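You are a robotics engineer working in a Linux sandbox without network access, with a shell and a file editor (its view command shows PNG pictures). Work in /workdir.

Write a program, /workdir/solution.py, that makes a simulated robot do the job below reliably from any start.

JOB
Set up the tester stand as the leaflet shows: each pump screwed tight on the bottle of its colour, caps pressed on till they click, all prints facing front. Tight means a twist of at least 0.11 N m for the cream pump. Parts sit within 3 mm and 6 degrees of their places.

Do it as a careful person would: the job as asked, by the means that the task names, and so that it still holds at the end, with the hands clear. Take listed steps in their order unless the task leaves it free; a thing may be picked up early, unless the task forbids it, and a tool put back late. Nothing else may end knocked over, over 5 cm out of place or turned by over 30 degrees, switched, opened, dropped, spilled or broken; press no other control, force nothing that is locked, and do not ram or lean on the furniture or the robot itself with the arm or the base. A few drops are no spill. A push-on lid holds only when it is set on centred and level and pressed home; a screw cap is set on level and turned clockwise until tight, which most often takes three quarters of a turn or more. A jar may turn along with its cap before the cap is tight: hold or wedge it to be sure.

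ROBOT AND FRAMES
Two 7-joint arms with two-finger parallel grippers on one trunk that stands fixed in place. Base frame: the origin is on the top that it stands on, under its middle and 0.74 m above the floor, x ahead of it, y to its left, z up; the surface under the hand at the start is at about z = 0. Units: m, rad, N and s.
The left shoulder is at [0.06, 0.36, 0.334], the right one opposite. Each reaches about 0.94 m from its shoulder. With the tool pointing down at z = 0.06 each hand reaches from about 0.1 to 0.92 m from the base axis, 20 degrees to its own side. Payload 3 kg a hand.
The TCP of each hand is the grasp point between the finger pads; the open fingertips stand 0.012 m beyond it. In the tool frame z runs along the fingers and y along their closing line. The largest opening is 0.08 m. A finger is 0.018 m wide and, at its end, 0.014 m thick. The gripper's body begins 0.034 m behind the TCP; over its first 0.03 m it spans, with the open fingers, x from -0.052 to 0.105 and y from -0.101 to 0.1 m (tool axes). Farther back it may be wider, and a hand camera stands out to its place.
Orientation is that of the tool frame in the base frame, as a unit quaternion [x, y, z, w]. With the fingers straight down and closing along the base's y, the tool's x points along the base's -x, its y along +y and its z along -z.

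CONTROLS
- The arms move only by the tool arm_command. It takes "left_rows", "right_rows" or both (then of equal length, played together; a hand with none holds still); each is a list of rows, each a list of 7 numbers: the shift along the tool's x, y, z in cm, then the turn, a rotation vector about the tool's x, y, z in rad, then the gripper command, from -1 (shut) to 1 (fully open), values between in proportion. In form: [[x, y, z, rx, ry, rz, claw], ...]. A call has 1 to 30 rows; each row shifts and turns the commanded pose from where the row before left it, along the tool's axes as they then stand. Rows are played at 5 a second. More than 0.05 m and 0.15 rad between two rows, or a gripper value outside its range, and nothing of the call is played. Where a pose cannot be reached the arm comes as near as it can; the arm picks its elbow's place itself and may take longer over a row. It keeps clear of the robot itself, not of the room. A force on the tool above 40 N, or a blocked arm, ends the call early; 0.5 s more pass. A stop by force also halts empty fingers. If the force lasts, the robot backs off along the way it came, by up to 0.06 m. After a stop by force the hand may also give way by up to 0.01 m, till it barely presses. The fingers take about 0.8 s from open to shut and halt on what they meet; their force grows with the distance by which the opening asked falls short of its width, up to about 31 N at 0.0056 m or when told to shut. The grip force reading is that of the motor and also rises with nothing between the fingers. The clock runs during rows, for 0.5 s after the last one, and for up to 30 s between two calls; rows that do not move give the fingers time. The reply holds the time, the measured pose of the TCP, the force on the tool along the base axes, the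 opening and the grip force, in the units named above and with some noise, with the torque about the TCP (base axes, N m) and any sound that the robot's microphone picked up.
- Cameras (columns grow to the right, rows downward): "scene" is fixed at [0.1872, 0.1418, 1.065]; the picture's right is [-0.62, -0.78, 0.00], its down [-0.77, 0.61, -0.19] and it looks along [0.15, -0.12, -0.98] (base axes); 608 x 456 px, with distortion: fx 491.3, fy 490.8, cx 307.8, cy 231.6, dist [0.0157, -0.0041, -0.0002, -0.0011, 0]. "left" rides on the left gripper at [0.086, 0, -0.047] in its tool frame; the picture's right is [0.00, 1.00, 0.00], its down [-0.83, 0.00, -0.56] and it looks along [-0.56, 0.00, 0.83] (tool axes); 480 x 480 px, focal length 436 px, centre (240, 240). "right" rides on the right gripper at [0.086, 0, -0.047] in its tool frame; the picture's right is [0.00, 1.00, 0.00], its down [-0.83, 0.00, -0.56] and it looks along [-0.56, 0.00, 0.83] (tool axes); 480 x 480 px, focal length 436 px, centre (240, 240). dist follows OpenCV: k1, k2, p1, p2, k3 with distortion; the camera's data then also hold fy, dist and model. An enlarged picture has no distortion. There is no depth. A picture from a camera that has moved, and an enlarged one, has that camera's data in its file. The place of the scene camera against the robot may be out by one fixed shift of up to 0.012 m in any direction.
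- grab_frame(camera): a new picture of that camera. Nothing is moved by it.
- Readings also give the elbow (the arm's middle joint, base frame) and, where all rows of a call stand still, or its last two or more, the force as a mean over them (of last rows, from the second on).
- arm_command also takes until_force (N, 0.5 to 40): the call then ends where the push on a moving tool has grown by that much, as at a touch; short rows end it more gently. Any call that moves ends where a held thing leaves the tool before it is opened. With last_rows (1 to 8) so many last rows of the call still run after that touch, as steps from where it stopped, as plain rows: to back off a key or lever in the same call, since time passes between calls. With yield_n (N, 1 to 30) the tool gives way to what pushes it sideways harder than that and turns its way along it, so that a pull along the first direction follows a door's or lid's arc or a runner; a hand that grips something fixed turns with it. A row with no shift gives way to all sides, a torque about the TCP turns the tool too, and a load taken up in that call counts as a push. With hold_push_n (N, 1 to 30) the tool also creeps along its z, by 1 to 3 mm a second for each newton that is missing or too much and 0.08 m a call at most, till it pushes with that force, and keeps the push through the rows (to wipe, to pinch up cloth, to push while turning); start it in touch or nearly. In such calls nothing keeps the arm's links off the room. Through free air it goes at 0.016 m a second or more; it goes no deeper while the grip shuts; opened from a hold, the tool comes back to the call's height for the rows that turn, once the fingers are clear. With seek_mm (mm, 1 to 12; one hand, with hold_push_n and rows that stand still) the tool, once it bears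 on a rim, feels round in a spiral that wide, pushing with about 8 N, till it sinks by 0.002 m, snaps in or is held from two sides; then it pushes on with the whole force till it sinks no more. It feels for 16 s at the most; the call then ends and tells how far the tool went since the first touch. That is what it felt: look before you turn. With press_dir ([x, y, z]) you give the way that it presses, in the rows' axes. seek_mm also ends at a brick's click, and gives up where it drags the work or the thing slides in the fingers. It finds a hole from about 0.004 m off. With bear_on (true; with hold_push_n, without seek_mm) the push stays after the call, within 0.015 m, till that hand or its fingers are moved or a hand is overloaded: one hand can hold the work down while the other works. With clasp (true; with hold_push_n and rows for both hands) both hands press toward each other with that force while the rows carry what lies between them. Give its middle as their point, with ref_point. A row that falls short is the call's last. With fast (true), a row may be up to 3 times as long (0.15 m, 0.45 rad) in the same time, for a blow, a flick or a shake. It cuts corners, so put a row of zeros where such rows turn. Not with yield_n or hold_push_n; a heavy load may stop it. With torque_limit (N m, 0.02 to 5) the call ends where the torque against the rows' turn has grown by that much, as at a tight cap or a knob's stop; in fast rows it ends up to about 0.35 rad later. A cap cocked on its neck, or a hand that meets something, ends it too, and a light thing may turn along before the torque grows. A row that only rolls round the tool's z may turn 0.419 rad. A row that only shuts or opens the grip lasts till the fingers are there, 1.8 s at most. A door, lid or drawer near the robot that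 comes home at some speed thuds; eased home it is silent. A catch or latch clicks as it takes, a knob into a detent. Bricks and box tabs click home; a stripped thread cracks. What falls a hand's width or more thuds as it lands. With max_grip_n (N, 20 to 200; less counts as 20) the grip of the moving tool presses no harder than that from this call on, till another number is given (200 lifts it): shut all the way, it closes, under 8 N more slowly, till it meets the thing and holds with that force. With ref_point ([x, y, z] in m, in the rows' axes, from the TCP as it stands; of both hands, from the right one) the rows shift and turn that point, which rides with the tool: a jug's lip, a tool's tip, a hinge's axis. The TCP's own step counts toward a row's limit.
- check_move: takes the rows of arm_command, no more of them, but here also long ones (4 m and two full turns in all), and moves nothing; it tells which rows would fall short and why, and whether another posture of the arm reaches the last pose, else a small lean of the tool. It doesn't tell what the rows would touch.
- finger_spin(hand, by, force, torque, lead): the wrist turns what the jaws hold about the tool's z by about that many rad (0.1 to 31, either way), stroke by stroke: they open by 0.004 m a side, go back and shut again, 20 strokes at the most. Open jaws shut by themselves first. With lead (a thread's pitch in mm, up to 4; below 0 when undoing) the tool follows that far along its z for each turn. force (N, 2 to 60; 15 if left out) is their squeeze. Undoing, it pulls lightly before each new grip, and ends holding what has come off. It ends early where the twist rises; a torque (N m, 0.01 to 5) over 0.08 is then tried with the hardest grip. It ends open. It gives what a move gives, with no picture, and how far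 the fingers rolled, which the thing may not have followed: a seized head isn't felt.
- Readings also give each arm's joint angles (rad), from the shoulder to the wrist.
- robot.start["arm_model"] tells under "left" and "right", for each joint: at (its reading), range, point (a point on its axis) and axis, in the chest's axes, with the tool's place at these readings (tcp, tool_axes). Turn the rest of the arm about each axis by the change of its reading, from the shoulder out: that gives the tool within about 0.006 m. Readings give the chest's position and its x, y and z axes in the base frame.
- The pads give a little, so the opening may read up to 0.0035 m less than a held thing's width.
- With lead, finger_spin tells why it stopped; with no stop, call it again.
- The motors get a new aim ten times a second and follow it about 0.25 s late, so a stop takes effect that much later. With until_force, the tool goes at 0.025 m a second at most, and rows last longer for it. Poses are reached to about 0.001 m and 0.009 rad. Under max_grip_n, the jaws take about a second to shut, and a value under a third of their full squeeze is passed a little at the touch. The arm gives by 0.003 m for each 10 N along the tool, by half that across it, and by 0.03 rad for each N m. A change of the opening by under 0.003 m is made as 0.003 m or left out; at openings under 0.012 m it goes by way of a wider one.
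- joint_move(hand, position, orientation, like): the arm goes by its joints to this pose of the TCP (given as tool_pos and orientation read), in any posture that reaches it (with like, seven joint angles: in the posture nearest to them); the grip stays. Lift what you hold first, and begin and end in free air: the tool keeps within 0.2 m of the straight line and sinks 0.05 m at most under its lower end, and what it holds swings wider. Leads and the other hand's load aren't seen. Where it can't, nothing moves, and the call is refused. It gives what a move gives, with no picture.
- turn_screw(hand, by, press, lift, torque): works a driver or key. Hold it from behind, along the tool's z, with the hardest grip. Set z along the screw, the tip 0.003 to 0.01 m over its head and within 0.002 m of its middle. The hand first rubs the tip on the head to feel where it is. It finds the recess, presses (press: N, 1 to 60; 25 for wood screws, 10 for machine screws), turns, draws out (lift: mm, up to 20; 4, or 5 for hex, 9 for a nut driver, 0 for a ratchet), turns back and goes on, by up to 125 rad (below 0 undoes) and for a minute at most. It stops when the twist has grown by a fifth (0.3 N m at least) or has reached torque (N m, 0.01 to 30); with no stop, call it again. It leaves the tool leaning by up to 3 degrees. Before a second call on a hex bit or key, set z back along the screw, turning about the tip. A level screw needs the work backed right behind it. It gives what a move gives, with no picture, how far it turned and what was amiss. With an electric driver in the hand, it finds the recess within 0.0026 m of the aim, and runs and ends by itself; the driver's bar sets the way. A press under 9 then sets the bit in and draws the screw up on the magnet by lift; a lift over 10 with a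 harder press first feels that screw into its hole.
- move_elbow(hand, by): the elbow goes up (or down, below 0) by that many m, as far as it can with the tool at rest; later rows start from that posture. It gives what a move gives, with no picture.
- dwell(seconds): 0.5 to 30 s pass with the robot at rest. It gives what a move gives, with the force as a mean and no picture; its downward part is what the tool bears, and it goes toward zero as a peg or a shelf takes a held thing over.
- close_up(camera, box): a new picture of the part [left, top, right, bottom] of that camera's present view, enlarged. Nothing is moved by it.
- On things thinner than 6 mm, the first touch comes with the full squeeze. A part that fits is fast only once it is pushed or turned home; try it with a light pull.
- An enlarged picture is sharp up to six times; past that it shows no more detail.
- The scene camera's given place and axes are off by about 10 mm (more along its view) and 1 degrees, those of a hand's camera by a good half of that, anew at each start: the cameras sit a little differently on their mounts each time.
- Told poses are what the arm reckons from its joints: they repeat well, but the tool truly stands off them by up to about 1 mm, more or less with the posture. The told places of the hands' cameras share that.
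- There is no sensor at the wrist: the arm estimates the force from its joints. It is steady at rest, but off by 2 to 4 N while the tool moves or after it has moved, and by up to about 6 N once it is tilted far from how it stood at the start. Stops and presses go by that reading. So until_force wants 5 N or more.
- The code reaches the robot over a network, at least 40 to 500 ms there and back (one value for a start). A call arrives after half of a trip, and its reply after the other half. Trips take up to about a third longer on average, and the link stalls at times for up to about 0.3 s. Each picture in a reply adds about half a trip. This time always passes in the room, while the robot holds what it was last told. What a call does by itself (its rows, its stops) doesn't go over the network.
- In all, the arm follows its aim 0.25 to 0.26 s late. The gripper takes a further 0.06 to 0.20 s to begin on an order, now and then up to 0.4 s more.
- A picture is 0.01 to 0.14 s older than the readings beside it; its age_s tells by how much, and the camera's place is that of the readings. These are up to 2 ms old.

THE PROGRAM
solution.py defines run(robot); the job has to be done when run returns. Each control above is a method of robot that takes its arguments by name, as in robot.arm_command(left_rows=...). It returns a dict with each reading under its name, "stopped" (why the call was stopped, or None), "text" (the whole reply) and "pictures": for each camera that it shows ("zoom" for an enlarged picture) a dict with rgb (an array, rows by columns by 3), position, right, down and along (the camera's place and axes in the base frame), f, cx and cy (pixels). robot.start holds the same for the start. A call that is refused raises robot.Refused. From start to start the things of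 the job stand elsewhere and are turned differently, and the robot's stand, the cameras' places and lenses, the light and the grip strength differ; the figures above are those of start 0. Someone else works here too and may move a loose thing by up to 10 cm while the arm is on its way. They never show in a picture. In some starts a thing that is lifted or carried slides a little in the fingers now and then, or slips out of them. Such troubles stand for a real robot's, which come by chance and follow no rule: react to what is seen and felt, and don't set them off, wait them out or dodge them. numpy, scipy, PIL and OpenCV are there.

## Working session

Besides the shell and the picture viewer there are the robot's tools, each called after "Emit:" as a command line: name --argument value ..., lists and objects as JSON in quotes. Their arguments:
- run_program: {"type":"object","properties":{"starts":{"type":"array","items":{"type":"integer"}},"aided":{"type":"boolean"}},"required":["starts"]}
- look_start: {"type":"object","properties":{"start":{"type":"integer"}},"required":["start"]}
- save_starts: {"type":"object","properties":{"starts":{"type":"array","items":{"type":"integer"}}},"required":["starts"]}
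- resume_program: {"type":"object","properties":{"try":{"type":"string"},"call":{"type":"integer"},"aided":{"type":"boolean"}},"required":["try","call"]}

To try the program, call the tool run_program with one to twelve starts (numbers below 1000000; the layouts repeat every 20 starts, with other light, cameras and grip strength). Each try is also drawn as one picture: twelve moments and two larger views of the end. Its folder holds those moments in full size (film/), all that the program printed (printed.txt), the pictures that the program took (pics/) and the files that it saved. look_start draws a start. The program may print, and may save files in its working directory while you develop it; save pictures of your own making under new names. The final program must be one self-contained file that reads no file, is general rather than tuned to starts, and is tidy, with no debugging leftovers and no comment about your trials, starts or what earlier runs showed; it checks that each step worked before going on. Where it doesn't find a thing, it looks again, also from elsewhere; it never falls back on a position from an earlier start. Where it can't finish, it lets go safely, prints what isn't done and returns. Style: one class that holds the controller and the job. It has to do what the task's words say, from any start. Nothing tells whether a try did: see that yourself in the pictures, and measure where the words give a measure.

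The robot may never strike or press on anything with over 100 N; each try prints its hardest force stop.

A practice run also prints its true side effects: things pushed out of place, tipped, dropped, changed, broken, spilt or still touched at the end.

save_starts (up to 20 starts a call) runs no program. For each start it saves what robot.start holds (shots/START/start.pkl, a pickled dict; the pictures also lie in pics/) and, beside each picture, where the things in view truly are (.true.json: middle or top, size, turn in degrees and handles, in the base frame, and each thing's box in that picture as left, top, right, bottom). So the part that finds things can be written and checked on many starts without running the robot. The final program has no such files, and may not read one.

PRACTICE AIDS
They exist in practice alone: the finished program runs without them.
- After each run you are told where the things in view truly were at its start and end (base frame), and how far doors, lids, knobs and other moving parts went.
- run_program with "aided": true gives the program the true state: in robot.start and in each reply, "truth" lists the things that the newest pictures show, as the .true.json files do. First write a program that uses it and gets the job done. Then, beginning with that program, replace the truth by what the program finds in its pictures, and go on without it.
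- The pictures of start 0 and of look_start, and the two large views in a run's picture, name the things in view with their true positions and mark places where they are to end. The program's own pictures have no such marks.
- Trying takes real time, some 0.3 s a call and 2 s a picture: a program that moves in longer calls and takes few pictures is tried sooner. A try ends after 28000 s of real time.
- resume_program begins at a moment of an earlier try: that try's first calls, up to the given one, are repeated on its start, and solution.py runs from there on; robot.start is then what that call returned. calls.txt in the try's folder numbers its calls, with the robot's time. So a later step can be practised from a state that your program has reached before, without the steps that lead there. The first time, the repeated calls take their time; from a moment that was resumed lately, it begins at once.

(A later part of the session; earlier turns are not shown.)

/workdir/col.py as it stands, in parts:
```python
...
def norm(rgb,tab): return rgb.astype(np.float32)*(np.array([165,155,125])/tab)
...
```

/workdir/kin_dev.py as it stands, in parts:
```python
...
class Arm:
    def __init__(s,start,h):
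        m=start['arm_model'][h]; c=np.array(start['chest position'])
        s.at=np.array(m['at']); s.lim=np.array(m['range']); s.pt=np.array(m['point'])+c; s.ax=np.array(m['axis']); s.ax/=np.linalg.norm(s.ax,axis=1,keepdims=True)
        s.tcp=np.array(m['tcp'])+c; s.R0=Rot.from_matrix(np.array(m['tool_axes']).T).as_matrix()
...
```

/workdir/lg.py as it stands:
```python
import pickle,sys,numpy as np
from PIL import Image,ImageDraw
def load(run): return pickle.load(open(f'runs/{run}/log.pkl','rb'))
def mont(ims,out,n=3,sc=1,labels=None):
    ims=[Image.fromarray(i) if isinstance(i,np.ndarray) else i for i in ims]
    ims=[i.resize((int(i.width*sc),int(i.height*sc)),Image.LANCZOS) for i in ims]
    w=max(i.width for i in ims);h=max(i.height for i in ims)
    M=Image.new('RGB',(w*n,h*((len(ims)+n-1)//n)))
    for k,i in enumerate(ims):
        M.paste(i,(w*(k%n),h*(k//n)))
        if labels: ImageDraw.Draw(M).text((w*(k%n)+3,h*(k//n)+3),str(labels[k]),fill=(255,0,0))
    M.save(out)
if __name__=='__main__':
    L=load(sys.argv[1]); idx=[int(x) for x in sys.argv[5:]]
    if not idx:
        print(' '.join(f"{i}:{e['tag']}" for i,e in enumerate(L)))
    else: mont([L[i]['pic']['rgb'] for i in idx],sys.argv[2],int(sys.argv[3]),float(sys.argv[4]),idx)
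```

View /workdir/pics/a.png

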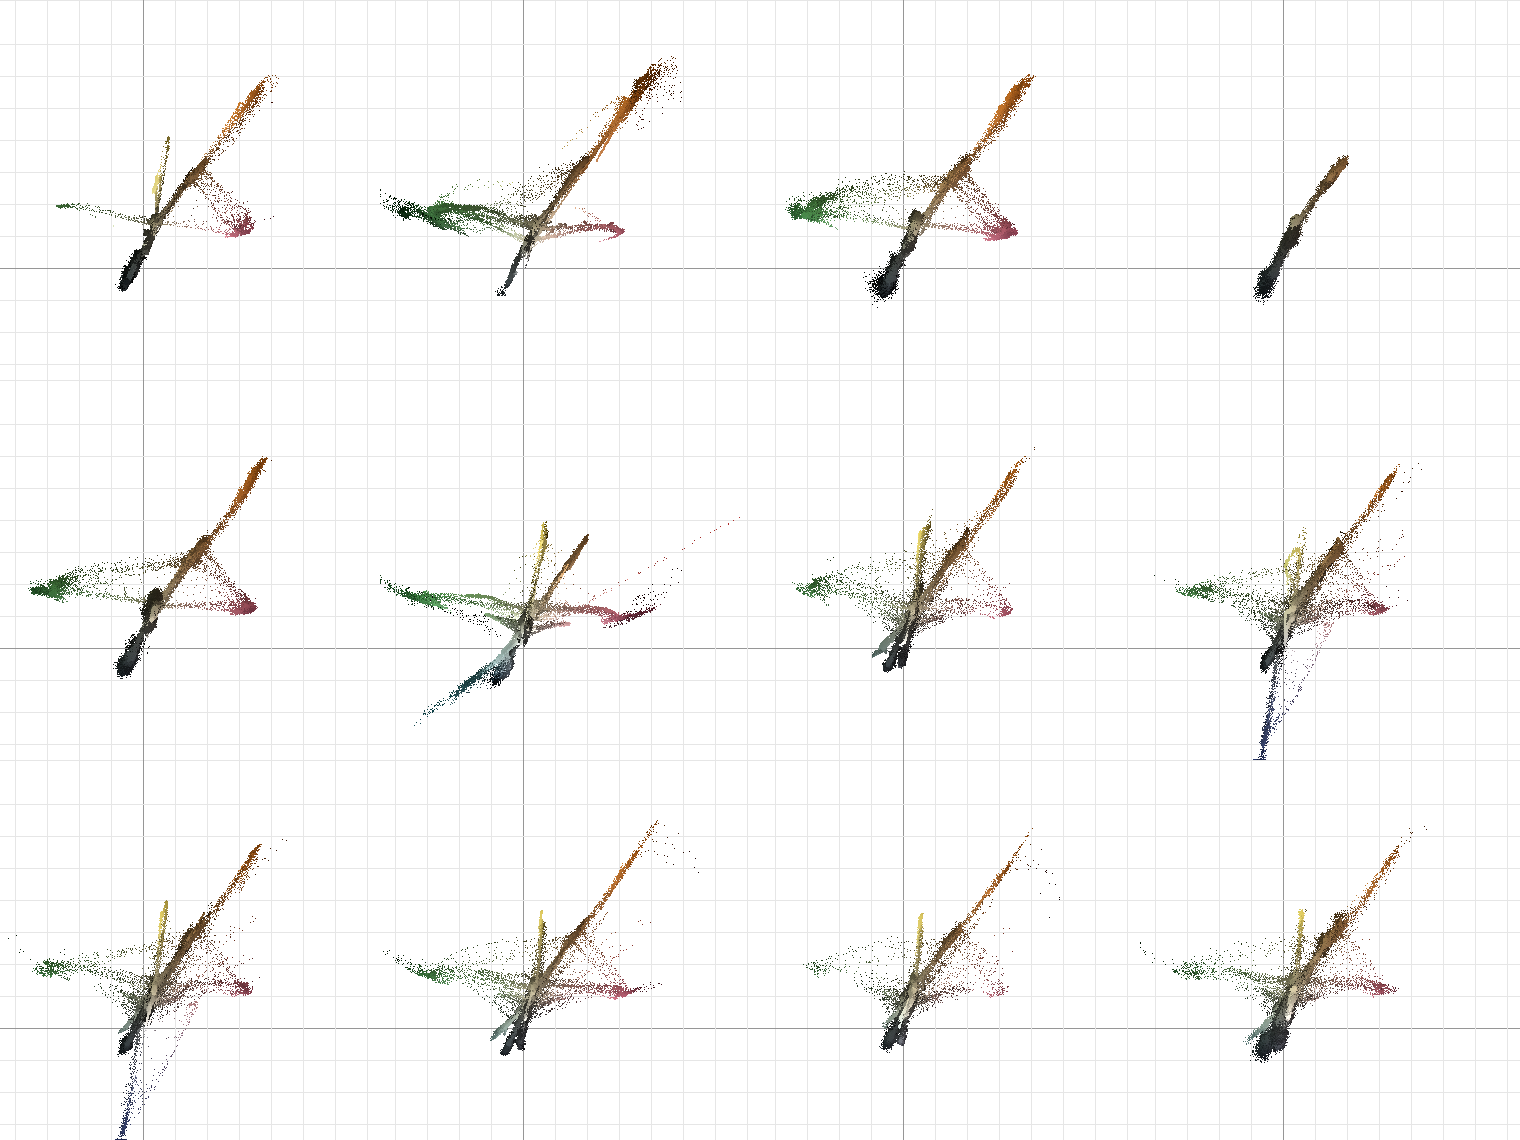

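```bash
mkdir -p /workdir/src; cd /workdir; cat > src/10_head.py <<'E'
"""Sets up the hand-cream tester stand in the order of its leaflet.

Every part is found in the hand cameras by fitting a model of its shape, and is
measured again in the fingers before it is set in. Poses are 4 x 4 matrices in
the base frame. A part's own frame has its origin under its middle, z up and
its print toward -y; the stand's frame has y toward the wall.
"""
from itertools import product
from types import SimpleNamespace as Record

import cv2
import numpy as np
from scipy.sparse.csgraph import dijkstra
from scipy.spatial.distance import cdist
from scipy.spatial.transform import Rotation

HANDS = ("left", "right")
COLOURS = ("green", "pink", "orange")  # from the left, as the leaflet shows them
MM = 0.001
DEGREE = np.pi / 180


def frame(place=(0, 0, 0), turn=(0, 0, 0)):
    """A pose from a place and a rotation vector."""
    pose = np.eye(4)
    pose[:3, :3] = Rotation.from_rotvec(turn).as_matrix()
    pose[:3, 3] = place
    return pose


def shift(x=0.0, y=0.0, z=0.0):
    return frame((x, y, z))


def spin(x=0.0, y=0.0, z=0.0):
    return frame(turn=(x, y, z))


def inverse(pose):
    return np.linalg.inv(pose)


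def apply(pose, points):
    return points @ np.swapaxes(pose[..., :3, :3], -1, -2) + pose[..., None, :3, 3]


def turn_of(pose):
    return Rotation.from_matrix(pose[..., :3, :3]).as_rotvec()


def yaw_of(pose):
    return np.arctan2(pose[1, 0], pose[0, 0])


def tilt_of(pose):
    return np.arccos(np.clip(pose[2, 2], -1, 1))


def length(vectors):
    return np.linalg.norm(vectors, axis=-1)


def unit(vectors):
    return vectors / (length(vectors)[..., None] + 1e-12)


def ramp(value, low, high):
    return np.clip((value - low) / (high - low), 0, 1)


def grid(xs, ys, zs, radius=0.0):
    """Balls (x, y, z, radius) on a grid; mm in, m out."""
    return np.array([(*point, radius) for point in product(xs, ys, zs)], float) * MM


def box(half_x, half_y, low, high, x=0.0, y=0.0):
    """The two far corners of a box; mm in, m out."""
    return np.array([(x - half_x, y - half_y, low), (x + half_x, y + half_y, high)]) * MM


def rounded(corners, radius):
    """Points whose hull is the box with its edges rounded by radius (mm)."""
    ways = unit(np.array([w for w in product((0, 0.5, 1), repeat=3) if max(w) == 1]))
    middle, half = corners.mean(0), (corners[1] - corners[0]) / 2 - radius * MM
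    return np.concatenate([middle + np.array(sign) * (half + ways * radius * MM)
                           for sign in product((-1, 1), repeat=3)])


def circle(radius, z, count=32):
    angle = np.linspace(0, 2 * np.pi, count, endpoint=False)
    return np.stack([radius * np.cos(angle), radius * np.sin(angle), np.full(count, z)], 1) * MM


def drum(radius, low, high, bevel=0.0):
    """Points whose hull is an upright cylinder with a bevelled top (mm)."""
    return np.concatenate([circle(radius, low), circle(radius, high - bevel),
                           circle(radius - bevel, high)])


def rim(corners):
    """The top edge of a box, as a loop of points."""
    (x0, y0, _), (x1, y1, z) = corners
    return np.array([(x0, y0, z), (x1, y0, z), (x1, y1, z), (x0, y1, z)])


def strokes(loop, facing, step=5, closed=True):
    """Rows of (point, direction, facing) along a line of points; step in mm."""
    rows = []
    for start, end in zip(loop, np.roll(loop, -1, 0) if closed else loop[1:]):
        count = max(1, int(length(end - start) / (step * MM)))
        parts = (np.arange(count) + 1) / (count + 1)
        rows += [(start + (end - start) * part, unit(end - start), facing) for part in parts]
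    return np.array(rows)


def shape(hulls, boxes, lines=(), rests=(np.eye(4),), turns=1, floor=-1.0):
    """A part's model: convex pieces for its outline, boxes for clearance and
    hiding, lines that show on it, the ways it can rest, and how many yaws to try."""
    points = np.concatenate(hulls)
    return Record(hulls=hulls, boxes=np.array(boxes), rests=rests, turns=turns, floor=floor,
                  lines=np.concatenate(lines) if lines else np.zeros((0, 3, 3)),
                  middle=(points.min(0) + points.max(0)) / 2,
                  size=length(points.max(0) - points.min(0)))


def stand_shape():
    wells = [(x, 0, 24.5, 18.5, 27.6, 21.6, 36) for x in (-85, 0, 85)]
    wells += [(0, -54, 62, 12, 64.6, 14.6, 20), (0, 60, 102, 3.8, 106.6, 8.4, 34)]
    plate = box(135, 75, 0, 12)
    hulls, boxes, lines = [rounded(plate, 2)], [plate], []
    for x, y, in_x, in_y, out_x, out_y, top in wells:
        outer = box(out_x, out_y, 12, top, x, y)
        hulls.append(rounded(outer, 0))
        lines += [strokes(rim(outer), UP, 7), strokes(rim(box(in_x, in_y, 12, top, x, y)), UP, 7)]
        for side in (-1, 1):
            boxes.append(box((out_x - in_x) / 2, out_y, 0, top, x + side * (out_x + in_x) / 2, y))
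            boxes.append(box(out_x, (out_y - in_y) / 2, 0, top, x, y + side * (out_y + in_y) / 2))
    return shape(hulls, boxes, lines, turns=24)


UP, FRONT = np.array([0.0, 0, 1]), np.array([0.0, -1, 0])
QUARTER = np.pi / 2
RACK = [box(80, 35, 0, 8), box(90, 22, 66, 74), box(5, 22, 8, 66, -75), box(5, 22, 8, 66, 75)]
SHAPES = {
    "stand": stand_shape(),
    "rack": shape([rounded(part, 1) for part in RACK], RACK, turns=12),
    "bottle": shape([rounded(box(22, 16, 0, 82), 4), drum(10, 82, 95, 0.8)],
                    [box(22, 16, 0, 82), box(10, 10, 82, 95)],
                    [strokes(circle(7.5, 95, 24), UP)], turns=12),
    "pump": shape([drum(14, 0, 16, 1), drum(10.5, 16, 23, 1), drum(7.5, 23, 40, 1.2)],
                  [box(14, 14, 0, 16), box(9, 9, 16, 40), box(2, 2, -60, 0)]),
    "cap": shape([drum(13.5, 0, 29, 1.3)], [box(13.5, 13.5, 0, 29)]),
    "block": shape([rounded(box(60, 10, 0, 26), 1)], [box(60, 10, 0, 26)], turns=18),
    "card": shape([rounded(box(100, 2, 110, 180), 0)], [box(100, 2, 0, 180)], turns=24, floor=0.12),
}
E
cat > src/30_vision.py <<'E'

    # Pictures

    def view_of(self, picture, camera):
        """A picture with its camera's data, in colours relative to the table's."""
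        rgb = cv2.GaussianBlur(np.asarray(picture["rgb"], np.float32), (0, 0), 0.6)
        told = shift(*picture["position"])
        told[:3, :3] = Rotation.from_matrix(
            np.array([picture["right"], picture["down"], picture["along"]]).T).as_matrix()
        return Record(camera=camera, told=told, raw=rgb, masks={}, robot=None,
                      focal=np.array([picture["f"], picture.get("fy", picture["f"])]),
                      centre=np.array([picture["cx"], picture["cy"]]) - 0.5,
                      lens=np.array(picture.get("dist", np.zeros(5)), float),
                      size=np.array(rgb.shape[1::-1]))

    def eye(self, view):
        return view.told @ self.mount[view.camera]

    def project(self, view, points):
        """Pixels and depths of points of the base frame."""
        eye = self.eye(view)
        seen = (points - eye[:3, 3]) @ eye[:3, :3]
        flat = seen[..., :2] / np.maximum(seen[..., 2:], 0.01)
        square = np.minimum((flat ** 2).sum(-1, keepdims=True), 1.0)
        flat = flat * (1 + square * (view.lens[0] + square * view.lens[1]))
        return flat * view.focal + view.centre, seen[..., 2]

    def point_at(self, view, pixels, height):
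        """Where the rays through these pixels meet a level plane."""
        eye = self.eye(view)
        flat = (np.asarray(pixels, float) - view.centre) / view.focal
        flat = flat / (1 + view.lens[0] * (flat ** 2).sum(-1, keepdims=True))
        rays = np.concatenate([flat, np.ones_like(flat[..., :1])], -1) @ eye[:3, :3].T
        return eye[:3, 3] + rays * (height - eye[2, 3]) / np.minimum(rays[..., 2:], -0.05)

    @staticmethod
    def sample(image, pixels):
        if not len(pixels):
            return np.zeros(pixels.shape[:-1] + image.shape[2:])
        places = pixels.reshape(len(pixels), -1, 2).astype(np.float32)
        values = cv2.remap(image, places, None, cv2.INTER_LINEAR, borderMode=cv2.BORDER_REPLICATE)
        return values.reshape(pixels.shape[:-1] + image.shape[2:])

    @staticmethod
    def chroma(rgb):
        """Redness, yellowness and brightness."""
        red, green, blue = np.moveaxis(rgb, -1, 0)
        total = red + green + blue
        scale = 1.5 / (total + 0.2)
        return (red - green) * scale, ((red + green) / 2 - blue) * 1.15 * scale, total / 3

    def balance(self, views):
        """Learns the colour that the table has in a camera: the commonest warm one."""
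        rgb = np.concatenate([view.raw[::4, ::4].reshape(-1, 3) for view in views])
        red, yellow, bright = self.chroma(rgb / 150)
        warm = (bright > 0.45) & (bright < 1.55) & (yellow > 0.05)
        counts, reds, yellows = np.histogram2d(
            red[warm], yellow[warm], [np.arange(-0.1, 0.2, 0.004), np.arange(0, 0.32, 0.004)])
        counts = cv2.GaussianBlur(counts, (0, 0), 2)
        peaks = np.argwhere((counts == cv2.dilate(counts, np.ones((7, 7))))
                            & (counts > 0.3 * counts.max()))
        row, column = peaks[peaks[:, 1].argmax()]
        table = warm & (np.hypot(red - reds[row] - 0.002, yellow - yellows[column] - 0.002) < 0.02)
        self.table_colour[views[0].camera] = np.median(rgb[table], 0)
        for view in views:
            view.masks = {}

    def mask(self, view, colour):
        """How much each pixel has this colour, from 0 to 1."""
        if not view.masks:
            view.image = view.raw / self.table_colour[view.camera].astype(np.float32)
            view.masks["chroma"] = self.chroma(cv2.GaussianBlur(view.image, (0, 0), 0.8))
        if colour not in view.masks:
            red, yellow, bright = view.masks["chroma"]
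            warmth, across = 0.55 * red + 0.83 * yellow, red - 0.68 * yellow
            tests = {
                "green": lambda: ramp(-red, 0.08, 0.2) * ramp(yellow, -0.1, -0.05),
                "pink": lambda: ramp(across, 0.07, 0.18) * ramp(red, 0.04, 0.1),
                "orange": lambda: ramp(warmth, 0.3, 0.42) * ramp(red, 0.12, 0.18),
                "yellow": lambda: ramp(-across, 0.025, 0.07) * ramp(red, -0.05, -0.02),
                "wood": lambda: (ramp(warmth, 0.08, 0.16) * ramp(-warmth, -0.42, -0.34)
                                 * ramp(-abs(across), -0.07, -0.04)),
                "teal": lambda: (ramp(-red, 0.045, 0.075) * ramp(-yellow, 0.06, 0.1)
                                 * ramp(bright, 0.4, 0.5)),
                "white": lambda: (ramp(-yellow, 0.02, 0.05) * ramp(-abs(red + 0.015), -0.05, -0.035)
                                  * ramp(bright, 0.4, 0.55)),
                "slate": lambda: ramp(-yellow, 0.04, 0.09) * ramp(-bright, -0.85, -0.65),
            }
            view.masks[colour] = tests[colour]().astype(np.float32)
        return view.masks[colour]

    # Fitting models to pictures

    @staticmethod
    def behind(eye, points, boxes, grow):
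        """Which points have one of the boxes between them and the eye."""
        way = eye - points
        way = np.where(abs(way) < 1e-9, 1e-9, way)[:, None]
        near = (boxes[:, 0] - grow - points[:, None]) / way
        far = (boxes[:, 1] + grow - points[:, None]) / way
        enter, leave = np.minimum(near, far).max(-1), np.maximum(near, far).min(-1)
        return ((enter < leave) & (leave > 0) & (enter < 1)).any(1)

    def visible(self, view, points, thing):
        """Which points lie in the picture, not hidden by the robot or by other things."""
        pixels, depth = self.project(view, points)
        shown = (depth > 0.03) & ((pixels > 4) & (pixels < view.size - 5)).all(1)
        if view.robot is not None:
            column, row = np.clip(pixels, 0, view.size - 1).astype(int).T
            shown &= view.robot[row, column] > depth - 0.012
        eye = self.eye(view)[:3, 3]
        for other in self.things.values():
            if other is not thing and other.pose is not None and shown.any():
                local = apply(inverse(other.pose), np.vstack([eye, points]))
                lifted = local[1:] + unit(local[0] - local[1:]) * 0.004
                shown &= ~self.behind(local[0], lifted, other.shape.boxes, 0.0007)
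        return shown

    def outline(self, view, thing, pose):
        """Visible points on a thing's outline, with outward normals in the picture."""
        points, normals, polygons = [], [], []
        for hull in thing.shape.hulls:
            pixels, depth = self.project(view, apply(pose, hull))
            if depth.min() < 0.015:
                return np.zeros((0, 3)), np.zeros((0, 2))
            ring = cv2.convexHull(pixels.astype(np.float32), returnPoints=False)[:, 0]
            ring = np.append(ring, ring[0])
            sides = np.diff(pixels[ring], axis=0)
            outward = unit(sides[:, ::-1] * [1, -1])
            arc = np.append(0, np.cumsum(length(sides) + 1e-6))
            step = max(3.0, thing.shape.size / 50 * view.focal[0] / depth.mean())
            where = np.interp(np.arange(step / 2, arc[-1], step), arc, np.arange(len(arc)))
            side = where.astype(int)
            points.append(hull[ring[side]] + (where - side)[:, None]
                          * (hull[ring[side + 1]] - hull[ring[side]]))
            normals.append(outward[side])
            polygons.append((outward, (outward * pixels[ring[:-1]]).sum(1)))
        owner = np.repeat(np.arange(len(points)), [len(part) for part in points])
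        points, normals = np.concatenate(points), np.concatenate(normals)
        keep = points[:, 2] > thing.shape.floor
        points = apply(pose, points)
        pixels = self.project(view, points)[0] + normals
        for index, (outward, offset) in enumerate(polygons):
            keep &= (owner == index) | ((pixels @ outward.T - offset).max(1) > 1)
        keep &= self.visible(view, points, thing)
        return points[keep], normals[keep]

    def inner_lines(self, view, thing, pose):
        """Visible points on the lines within a thing's outline, with their normals."""
        points, ways, facing = np.moveaxis(thing.shape.lines, 1, 0)
        eye = apply(inverse(pose), self.eye(view)[None, :3, 3])[0]
        keep = (unit(eye - points) * facing).sum(1) > 0.2
        keep &= ~self.behind(eye, points, thing.shape.boxes, -0.0003)
        ahead, points = apply(pose, points + ways * MM), apply(pose, points)
        keep &= self.visible(view, points, thing)
        along = self.project(view, ahead[keep])[0] - self.project(view, points[keep])[0]
        return points[keep], unit(along[:, ::-1] * [1, -1])

    def profiles(self, image, pixels, normals, steps):
        """The picture across each edge, averaged a little along it."""
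        along = normals[:, None, None, ::-1] * [1, -1] * np.array([-2, 0, 2])[:, None]
        across = normals[:, None, None] * steps[:, None, None]
        return self.sample(image, pixels[:, None, None] + across + along).mean(2)

    def colour_steps(self, mask, pixels, normals, reach):
        """How far outward the colour ends at each point, and how clearly."""
        width = int(np.clip(reach / 3, 2, 6))
        steps = np.arange(-int(reach) - width, int(reach) + width) + 0.5
        total = np.cumsum(np.pad(self.profiles(mask, pixels, normals, steps), ((0, 0), (1, 0))), 1)
        drop = (2 * total[:, width:-width] - total[:, :-2 * width] - total[:, 2 * width:]) / width
        offsets = np.arange(-int(reach), int(reach) + 1)
        best = (drop * np.exp(-0.3 * (offsets / reach) ** 2)).argmax(1)
        return offsets[best], ramp(drop[np.arange(len(best)), best], 0.2, 0.6)

    def sharp_edges(self, image, pixels, normals, reach):
        """The nearest edge at each point to a fraction of a pixel, and how clear it is."""
        steps = np.arange(-reach - 1, reach + 1.1, 0.5)
        profile = self.profiles(image, pixels, normals, steps)
        slope = length(profile[:, 2:] - profile[:, :-2])
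        before, peak, after = slope[:, :-2], slope[:, 1:-1], slope[:, 2:]
        steps = steps[2:-2]
        worth = np.sqrt(peak) * (peak >= before) * (peak >= after) * np.exp(-0.5 * (steps / reach) ** 2)
        best = np.arange(len(worth)), worth.argmax(1)
        bend = np.minimum(before[best] - 2 * peak[best] + after[best], -1e-9)
        offsets = steps[best[1]] + np.clip(0.25 * (before[best] - after[best]) / bend, -0.25, 0.25)
        return offsets, ramp(peak[best], 0.008, 0.03) * (worth[best] > 0)

    def edge_errors(self, view, thing, pose, reach):
        """Model points, how they move the picture's edges, and how far off they are (m).
        A reach of 0 asks for the sharp edges close by."""
        points, normals = self.outline(view, thing, pose)
        mask = self.mask(view, thing.colour)
        if not reach:
            points, normals = map(np.concatenate, zip((points, normals),
                                                      self.inner_lines(view, thing, pose)))
        if len(points) < 6:
            return None
        pixels, depth = self.project(view, points)
        pixel = depth / view.focal[0]
        if reach:
            offsets, clear = self.colour_steps(mask, pixels, normals, max(3, reach / pixel.mean()))
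            spread = np.maximum(pixel, reach / 3)
        else:
            offsets, clear = self.sharp_edges(view.image, pixels, normals,
                                              np.clip(round(0.0008 / pixel.mean()), 2, 4))
            spread = np.hypot(0.4 * pixel, 0.00015)
        inward = -(normals * (pixels - view.centre) / view.focal).sum(1)
        return points, np.column_stack([normals, inward]), offsets * pixel, spread, clear

    def fit(self, thing, views, pose, freedom, reaches=(), axes=None, calibrate=False):
        """Moves a pose till the model lies on the pictures' edges. freedom tells how far
        it may shift and turn (m, rad) in the given axes. With calibrate, the camera's
        place on its mount is fitted as well."""
        axes = np.eye(3) if axes is None else axes
        camera = views[0].camera
        moved = np.zeros(12)
        stiffness = 1 / np.append(freedom, np.repeat([0.01, 0.015], 3) if calibrate
                                  else np.full(6, 1e-7)) ** 2
        for reach in reaches:
            pivot = apply(pose, thing.shape.middle[None])[0]
            rows = []
            for view in views:
                found = self.edge_errors(view, thing, pose, reach)
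                if found is None:
                    continue
                points, push, error, spread, clear = found
                eye = self.eye(view)
                way, seen = push @ eye[:3, :3].T, (points - eye[:3, 3]) @ eye[:3, :3]
                rows.append(np.column_stack([
                    way @ axes, np.cross(points - pivot, way) @ axes, -push, -np.cross(seen, push),
                    error, spread, clear * min(1, 60 / len(points))]))
            if not rows:
                break
            rows = np.concatenate(rows)
            slopes, (error, spread, clear) = rows[:, :12], rows[:, 12:].T
            step = np.zeros(12)
            for looseness in (4, 2, 1.5, 1.5, 1.5):
                weight = clear / (spread ** 2 + ((error - slopes @ step) / looseness) ** 2)
                step = np.linalg.solve((slopes.T * weight) @ slopes + np.diag(stiffness),
                                       (slopes.T * weight) @ error - stiffness * moved)
            moved += step
            pose = frame(pivot + axes @ step[:3], axes @ step[3:6]) @ shift(*-pivot) @ pose
            if calibrate:
                self.mount[camera] = self.mount[camera] @ frame(step[6:9], step[9:])
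        return pose

    def support(self, thing, views, pose, slack=0.002):
        """The share of the outline where the thing's colour ends, and how many points show."""
        total = count = 0
        for view in views:
            points, normals = self.outline(view, thing, pose)
            if len(points):
                pixels, depth = self.project(view, points)
                step = normals * np.maximum(2.0, slack * view.focal[0] / depth)[:, None]
                mask = self.mask(view, thing.colour)
                total += (self.sample(mask, pixels - step) - self.sample(mask, pixels + step)).sum()
                count += len(points)
        return total / max(count, 1), count
E
cat > t_models.py <<'E'
import lg,json
exec(open('src/10_head.py').read()+'\nclass J:\n'+open('src/30_vision.py').read())
np.set_printoptions(precision=4,suppress=True)
x=np.load('fit0.npy'); j=J(); j.mount={'left':frame(x[3:6],x[6:9]),'right':frame(x[9:12],x[12:15])}; j.table_colour={}; j.things={}
L4=lg.load('004_start0');L5=lg.load('005_start0')
def V(L,i): return j.view_of(L[i]['pic'],L[i]['cam'])
j.balance([V(L4,i) for i in (1,2,3,15)]); j.balance([V(L4,i) for i in (44,45,30,38)]); print(j.table_colour)
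def show(v,th,pose,sc=2,crop=None):
    im=cv2.resize(np.clip(v.raw,0,255).astype(np.uint8),None,fx=sc,fy=sc,interpolation=cv2.INTER_CUBIC)
    for P,col in((j.outline(v,th,pose)[0],(255,0,0)),(j.inner_lines(v,th,pose)[0],(0,80,255))):
        for u in (j.project(v,P)[0]+.5)*sc-.5: cv2.circle(im,(int(u[0]*16),int(u[1]*16)),14,col,-1,cv2.LINE_AA,4)
    return im
def P(x,y,z,yaw): return frame((x,y,z),(0,0,yaw*DEGREE))
FLAT=[.02,.02,.0003,1e-4,1e-4,.5]
def do(kind,col,pose,views,free=FLAT):
    th=Record(shape=SHAPES[kind],colour=col,pose=None)
    p=j.fit(th,views,pose,free,(.006,.003,0,0,0,0)); print(kind,p[:3,3],round(yaw_of(p)/DEGREE,1),j.support(th,views,p))
    return [show(v,th,p,1) for v in views]
if __name__=='__main__':
    a=do('bottle','pink',P(.445,.474,0,-103),[V(L5,i) for i in (4,6,8)])
    b=do('pump','orange',P(.481,-.07,.074,0),[V(L4,i) for i in (31,33,35,37)])
    c=do('cap','white',P(.269,-.129,0,0),[V(L4,i) for i in (39,41,43)])
    d=do('rack','wood',P(.481,-.07,0,-111),[V(L4,i) for i in (30,32,34,36)])
    e=do('card','teal',P(.547,.353,.008,-96),[V(L5,i) for i in (0,1,2)])
    f=do('block','yellow',P(.153,.182,.0,-5),[V(L4,i) for i in (29,1)])
    lg.mont([a[0],a[1],a[2],b[0],b[3],c[0],d[0],d[2],e[0]],'pics/a.png',3)
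E
python3 t_models.py
```

```text
{'left': array([158.0013, 151.1187, 127.0693], dtype=float32), 'right': array([160.6844, 152.437 , 126.9941], dtype=float32)}
bottle [ 0.4456  0.4741 -0.0003] -102.8 (np.float32(0.910679), 285)
pump [ 0.481  -0.0694  0.0738] 2.1 (np.float32(0.99262714), 382)
cap [ 0.2685 -0.1289 -0.0014] -5.1 (np.float32(0.73222595), 316)
rack [ 0.4794 -0.0741  0.0002] -110.6 (np.float32(0.6711262), 513)
card [0.5428 0.3531 0.0071] -95.8 (np.float32(0.6810618), 205)
block [ 0.1532  0.1818 -0.0001] -5.3 (np.float32(0.9678174), 186)
```

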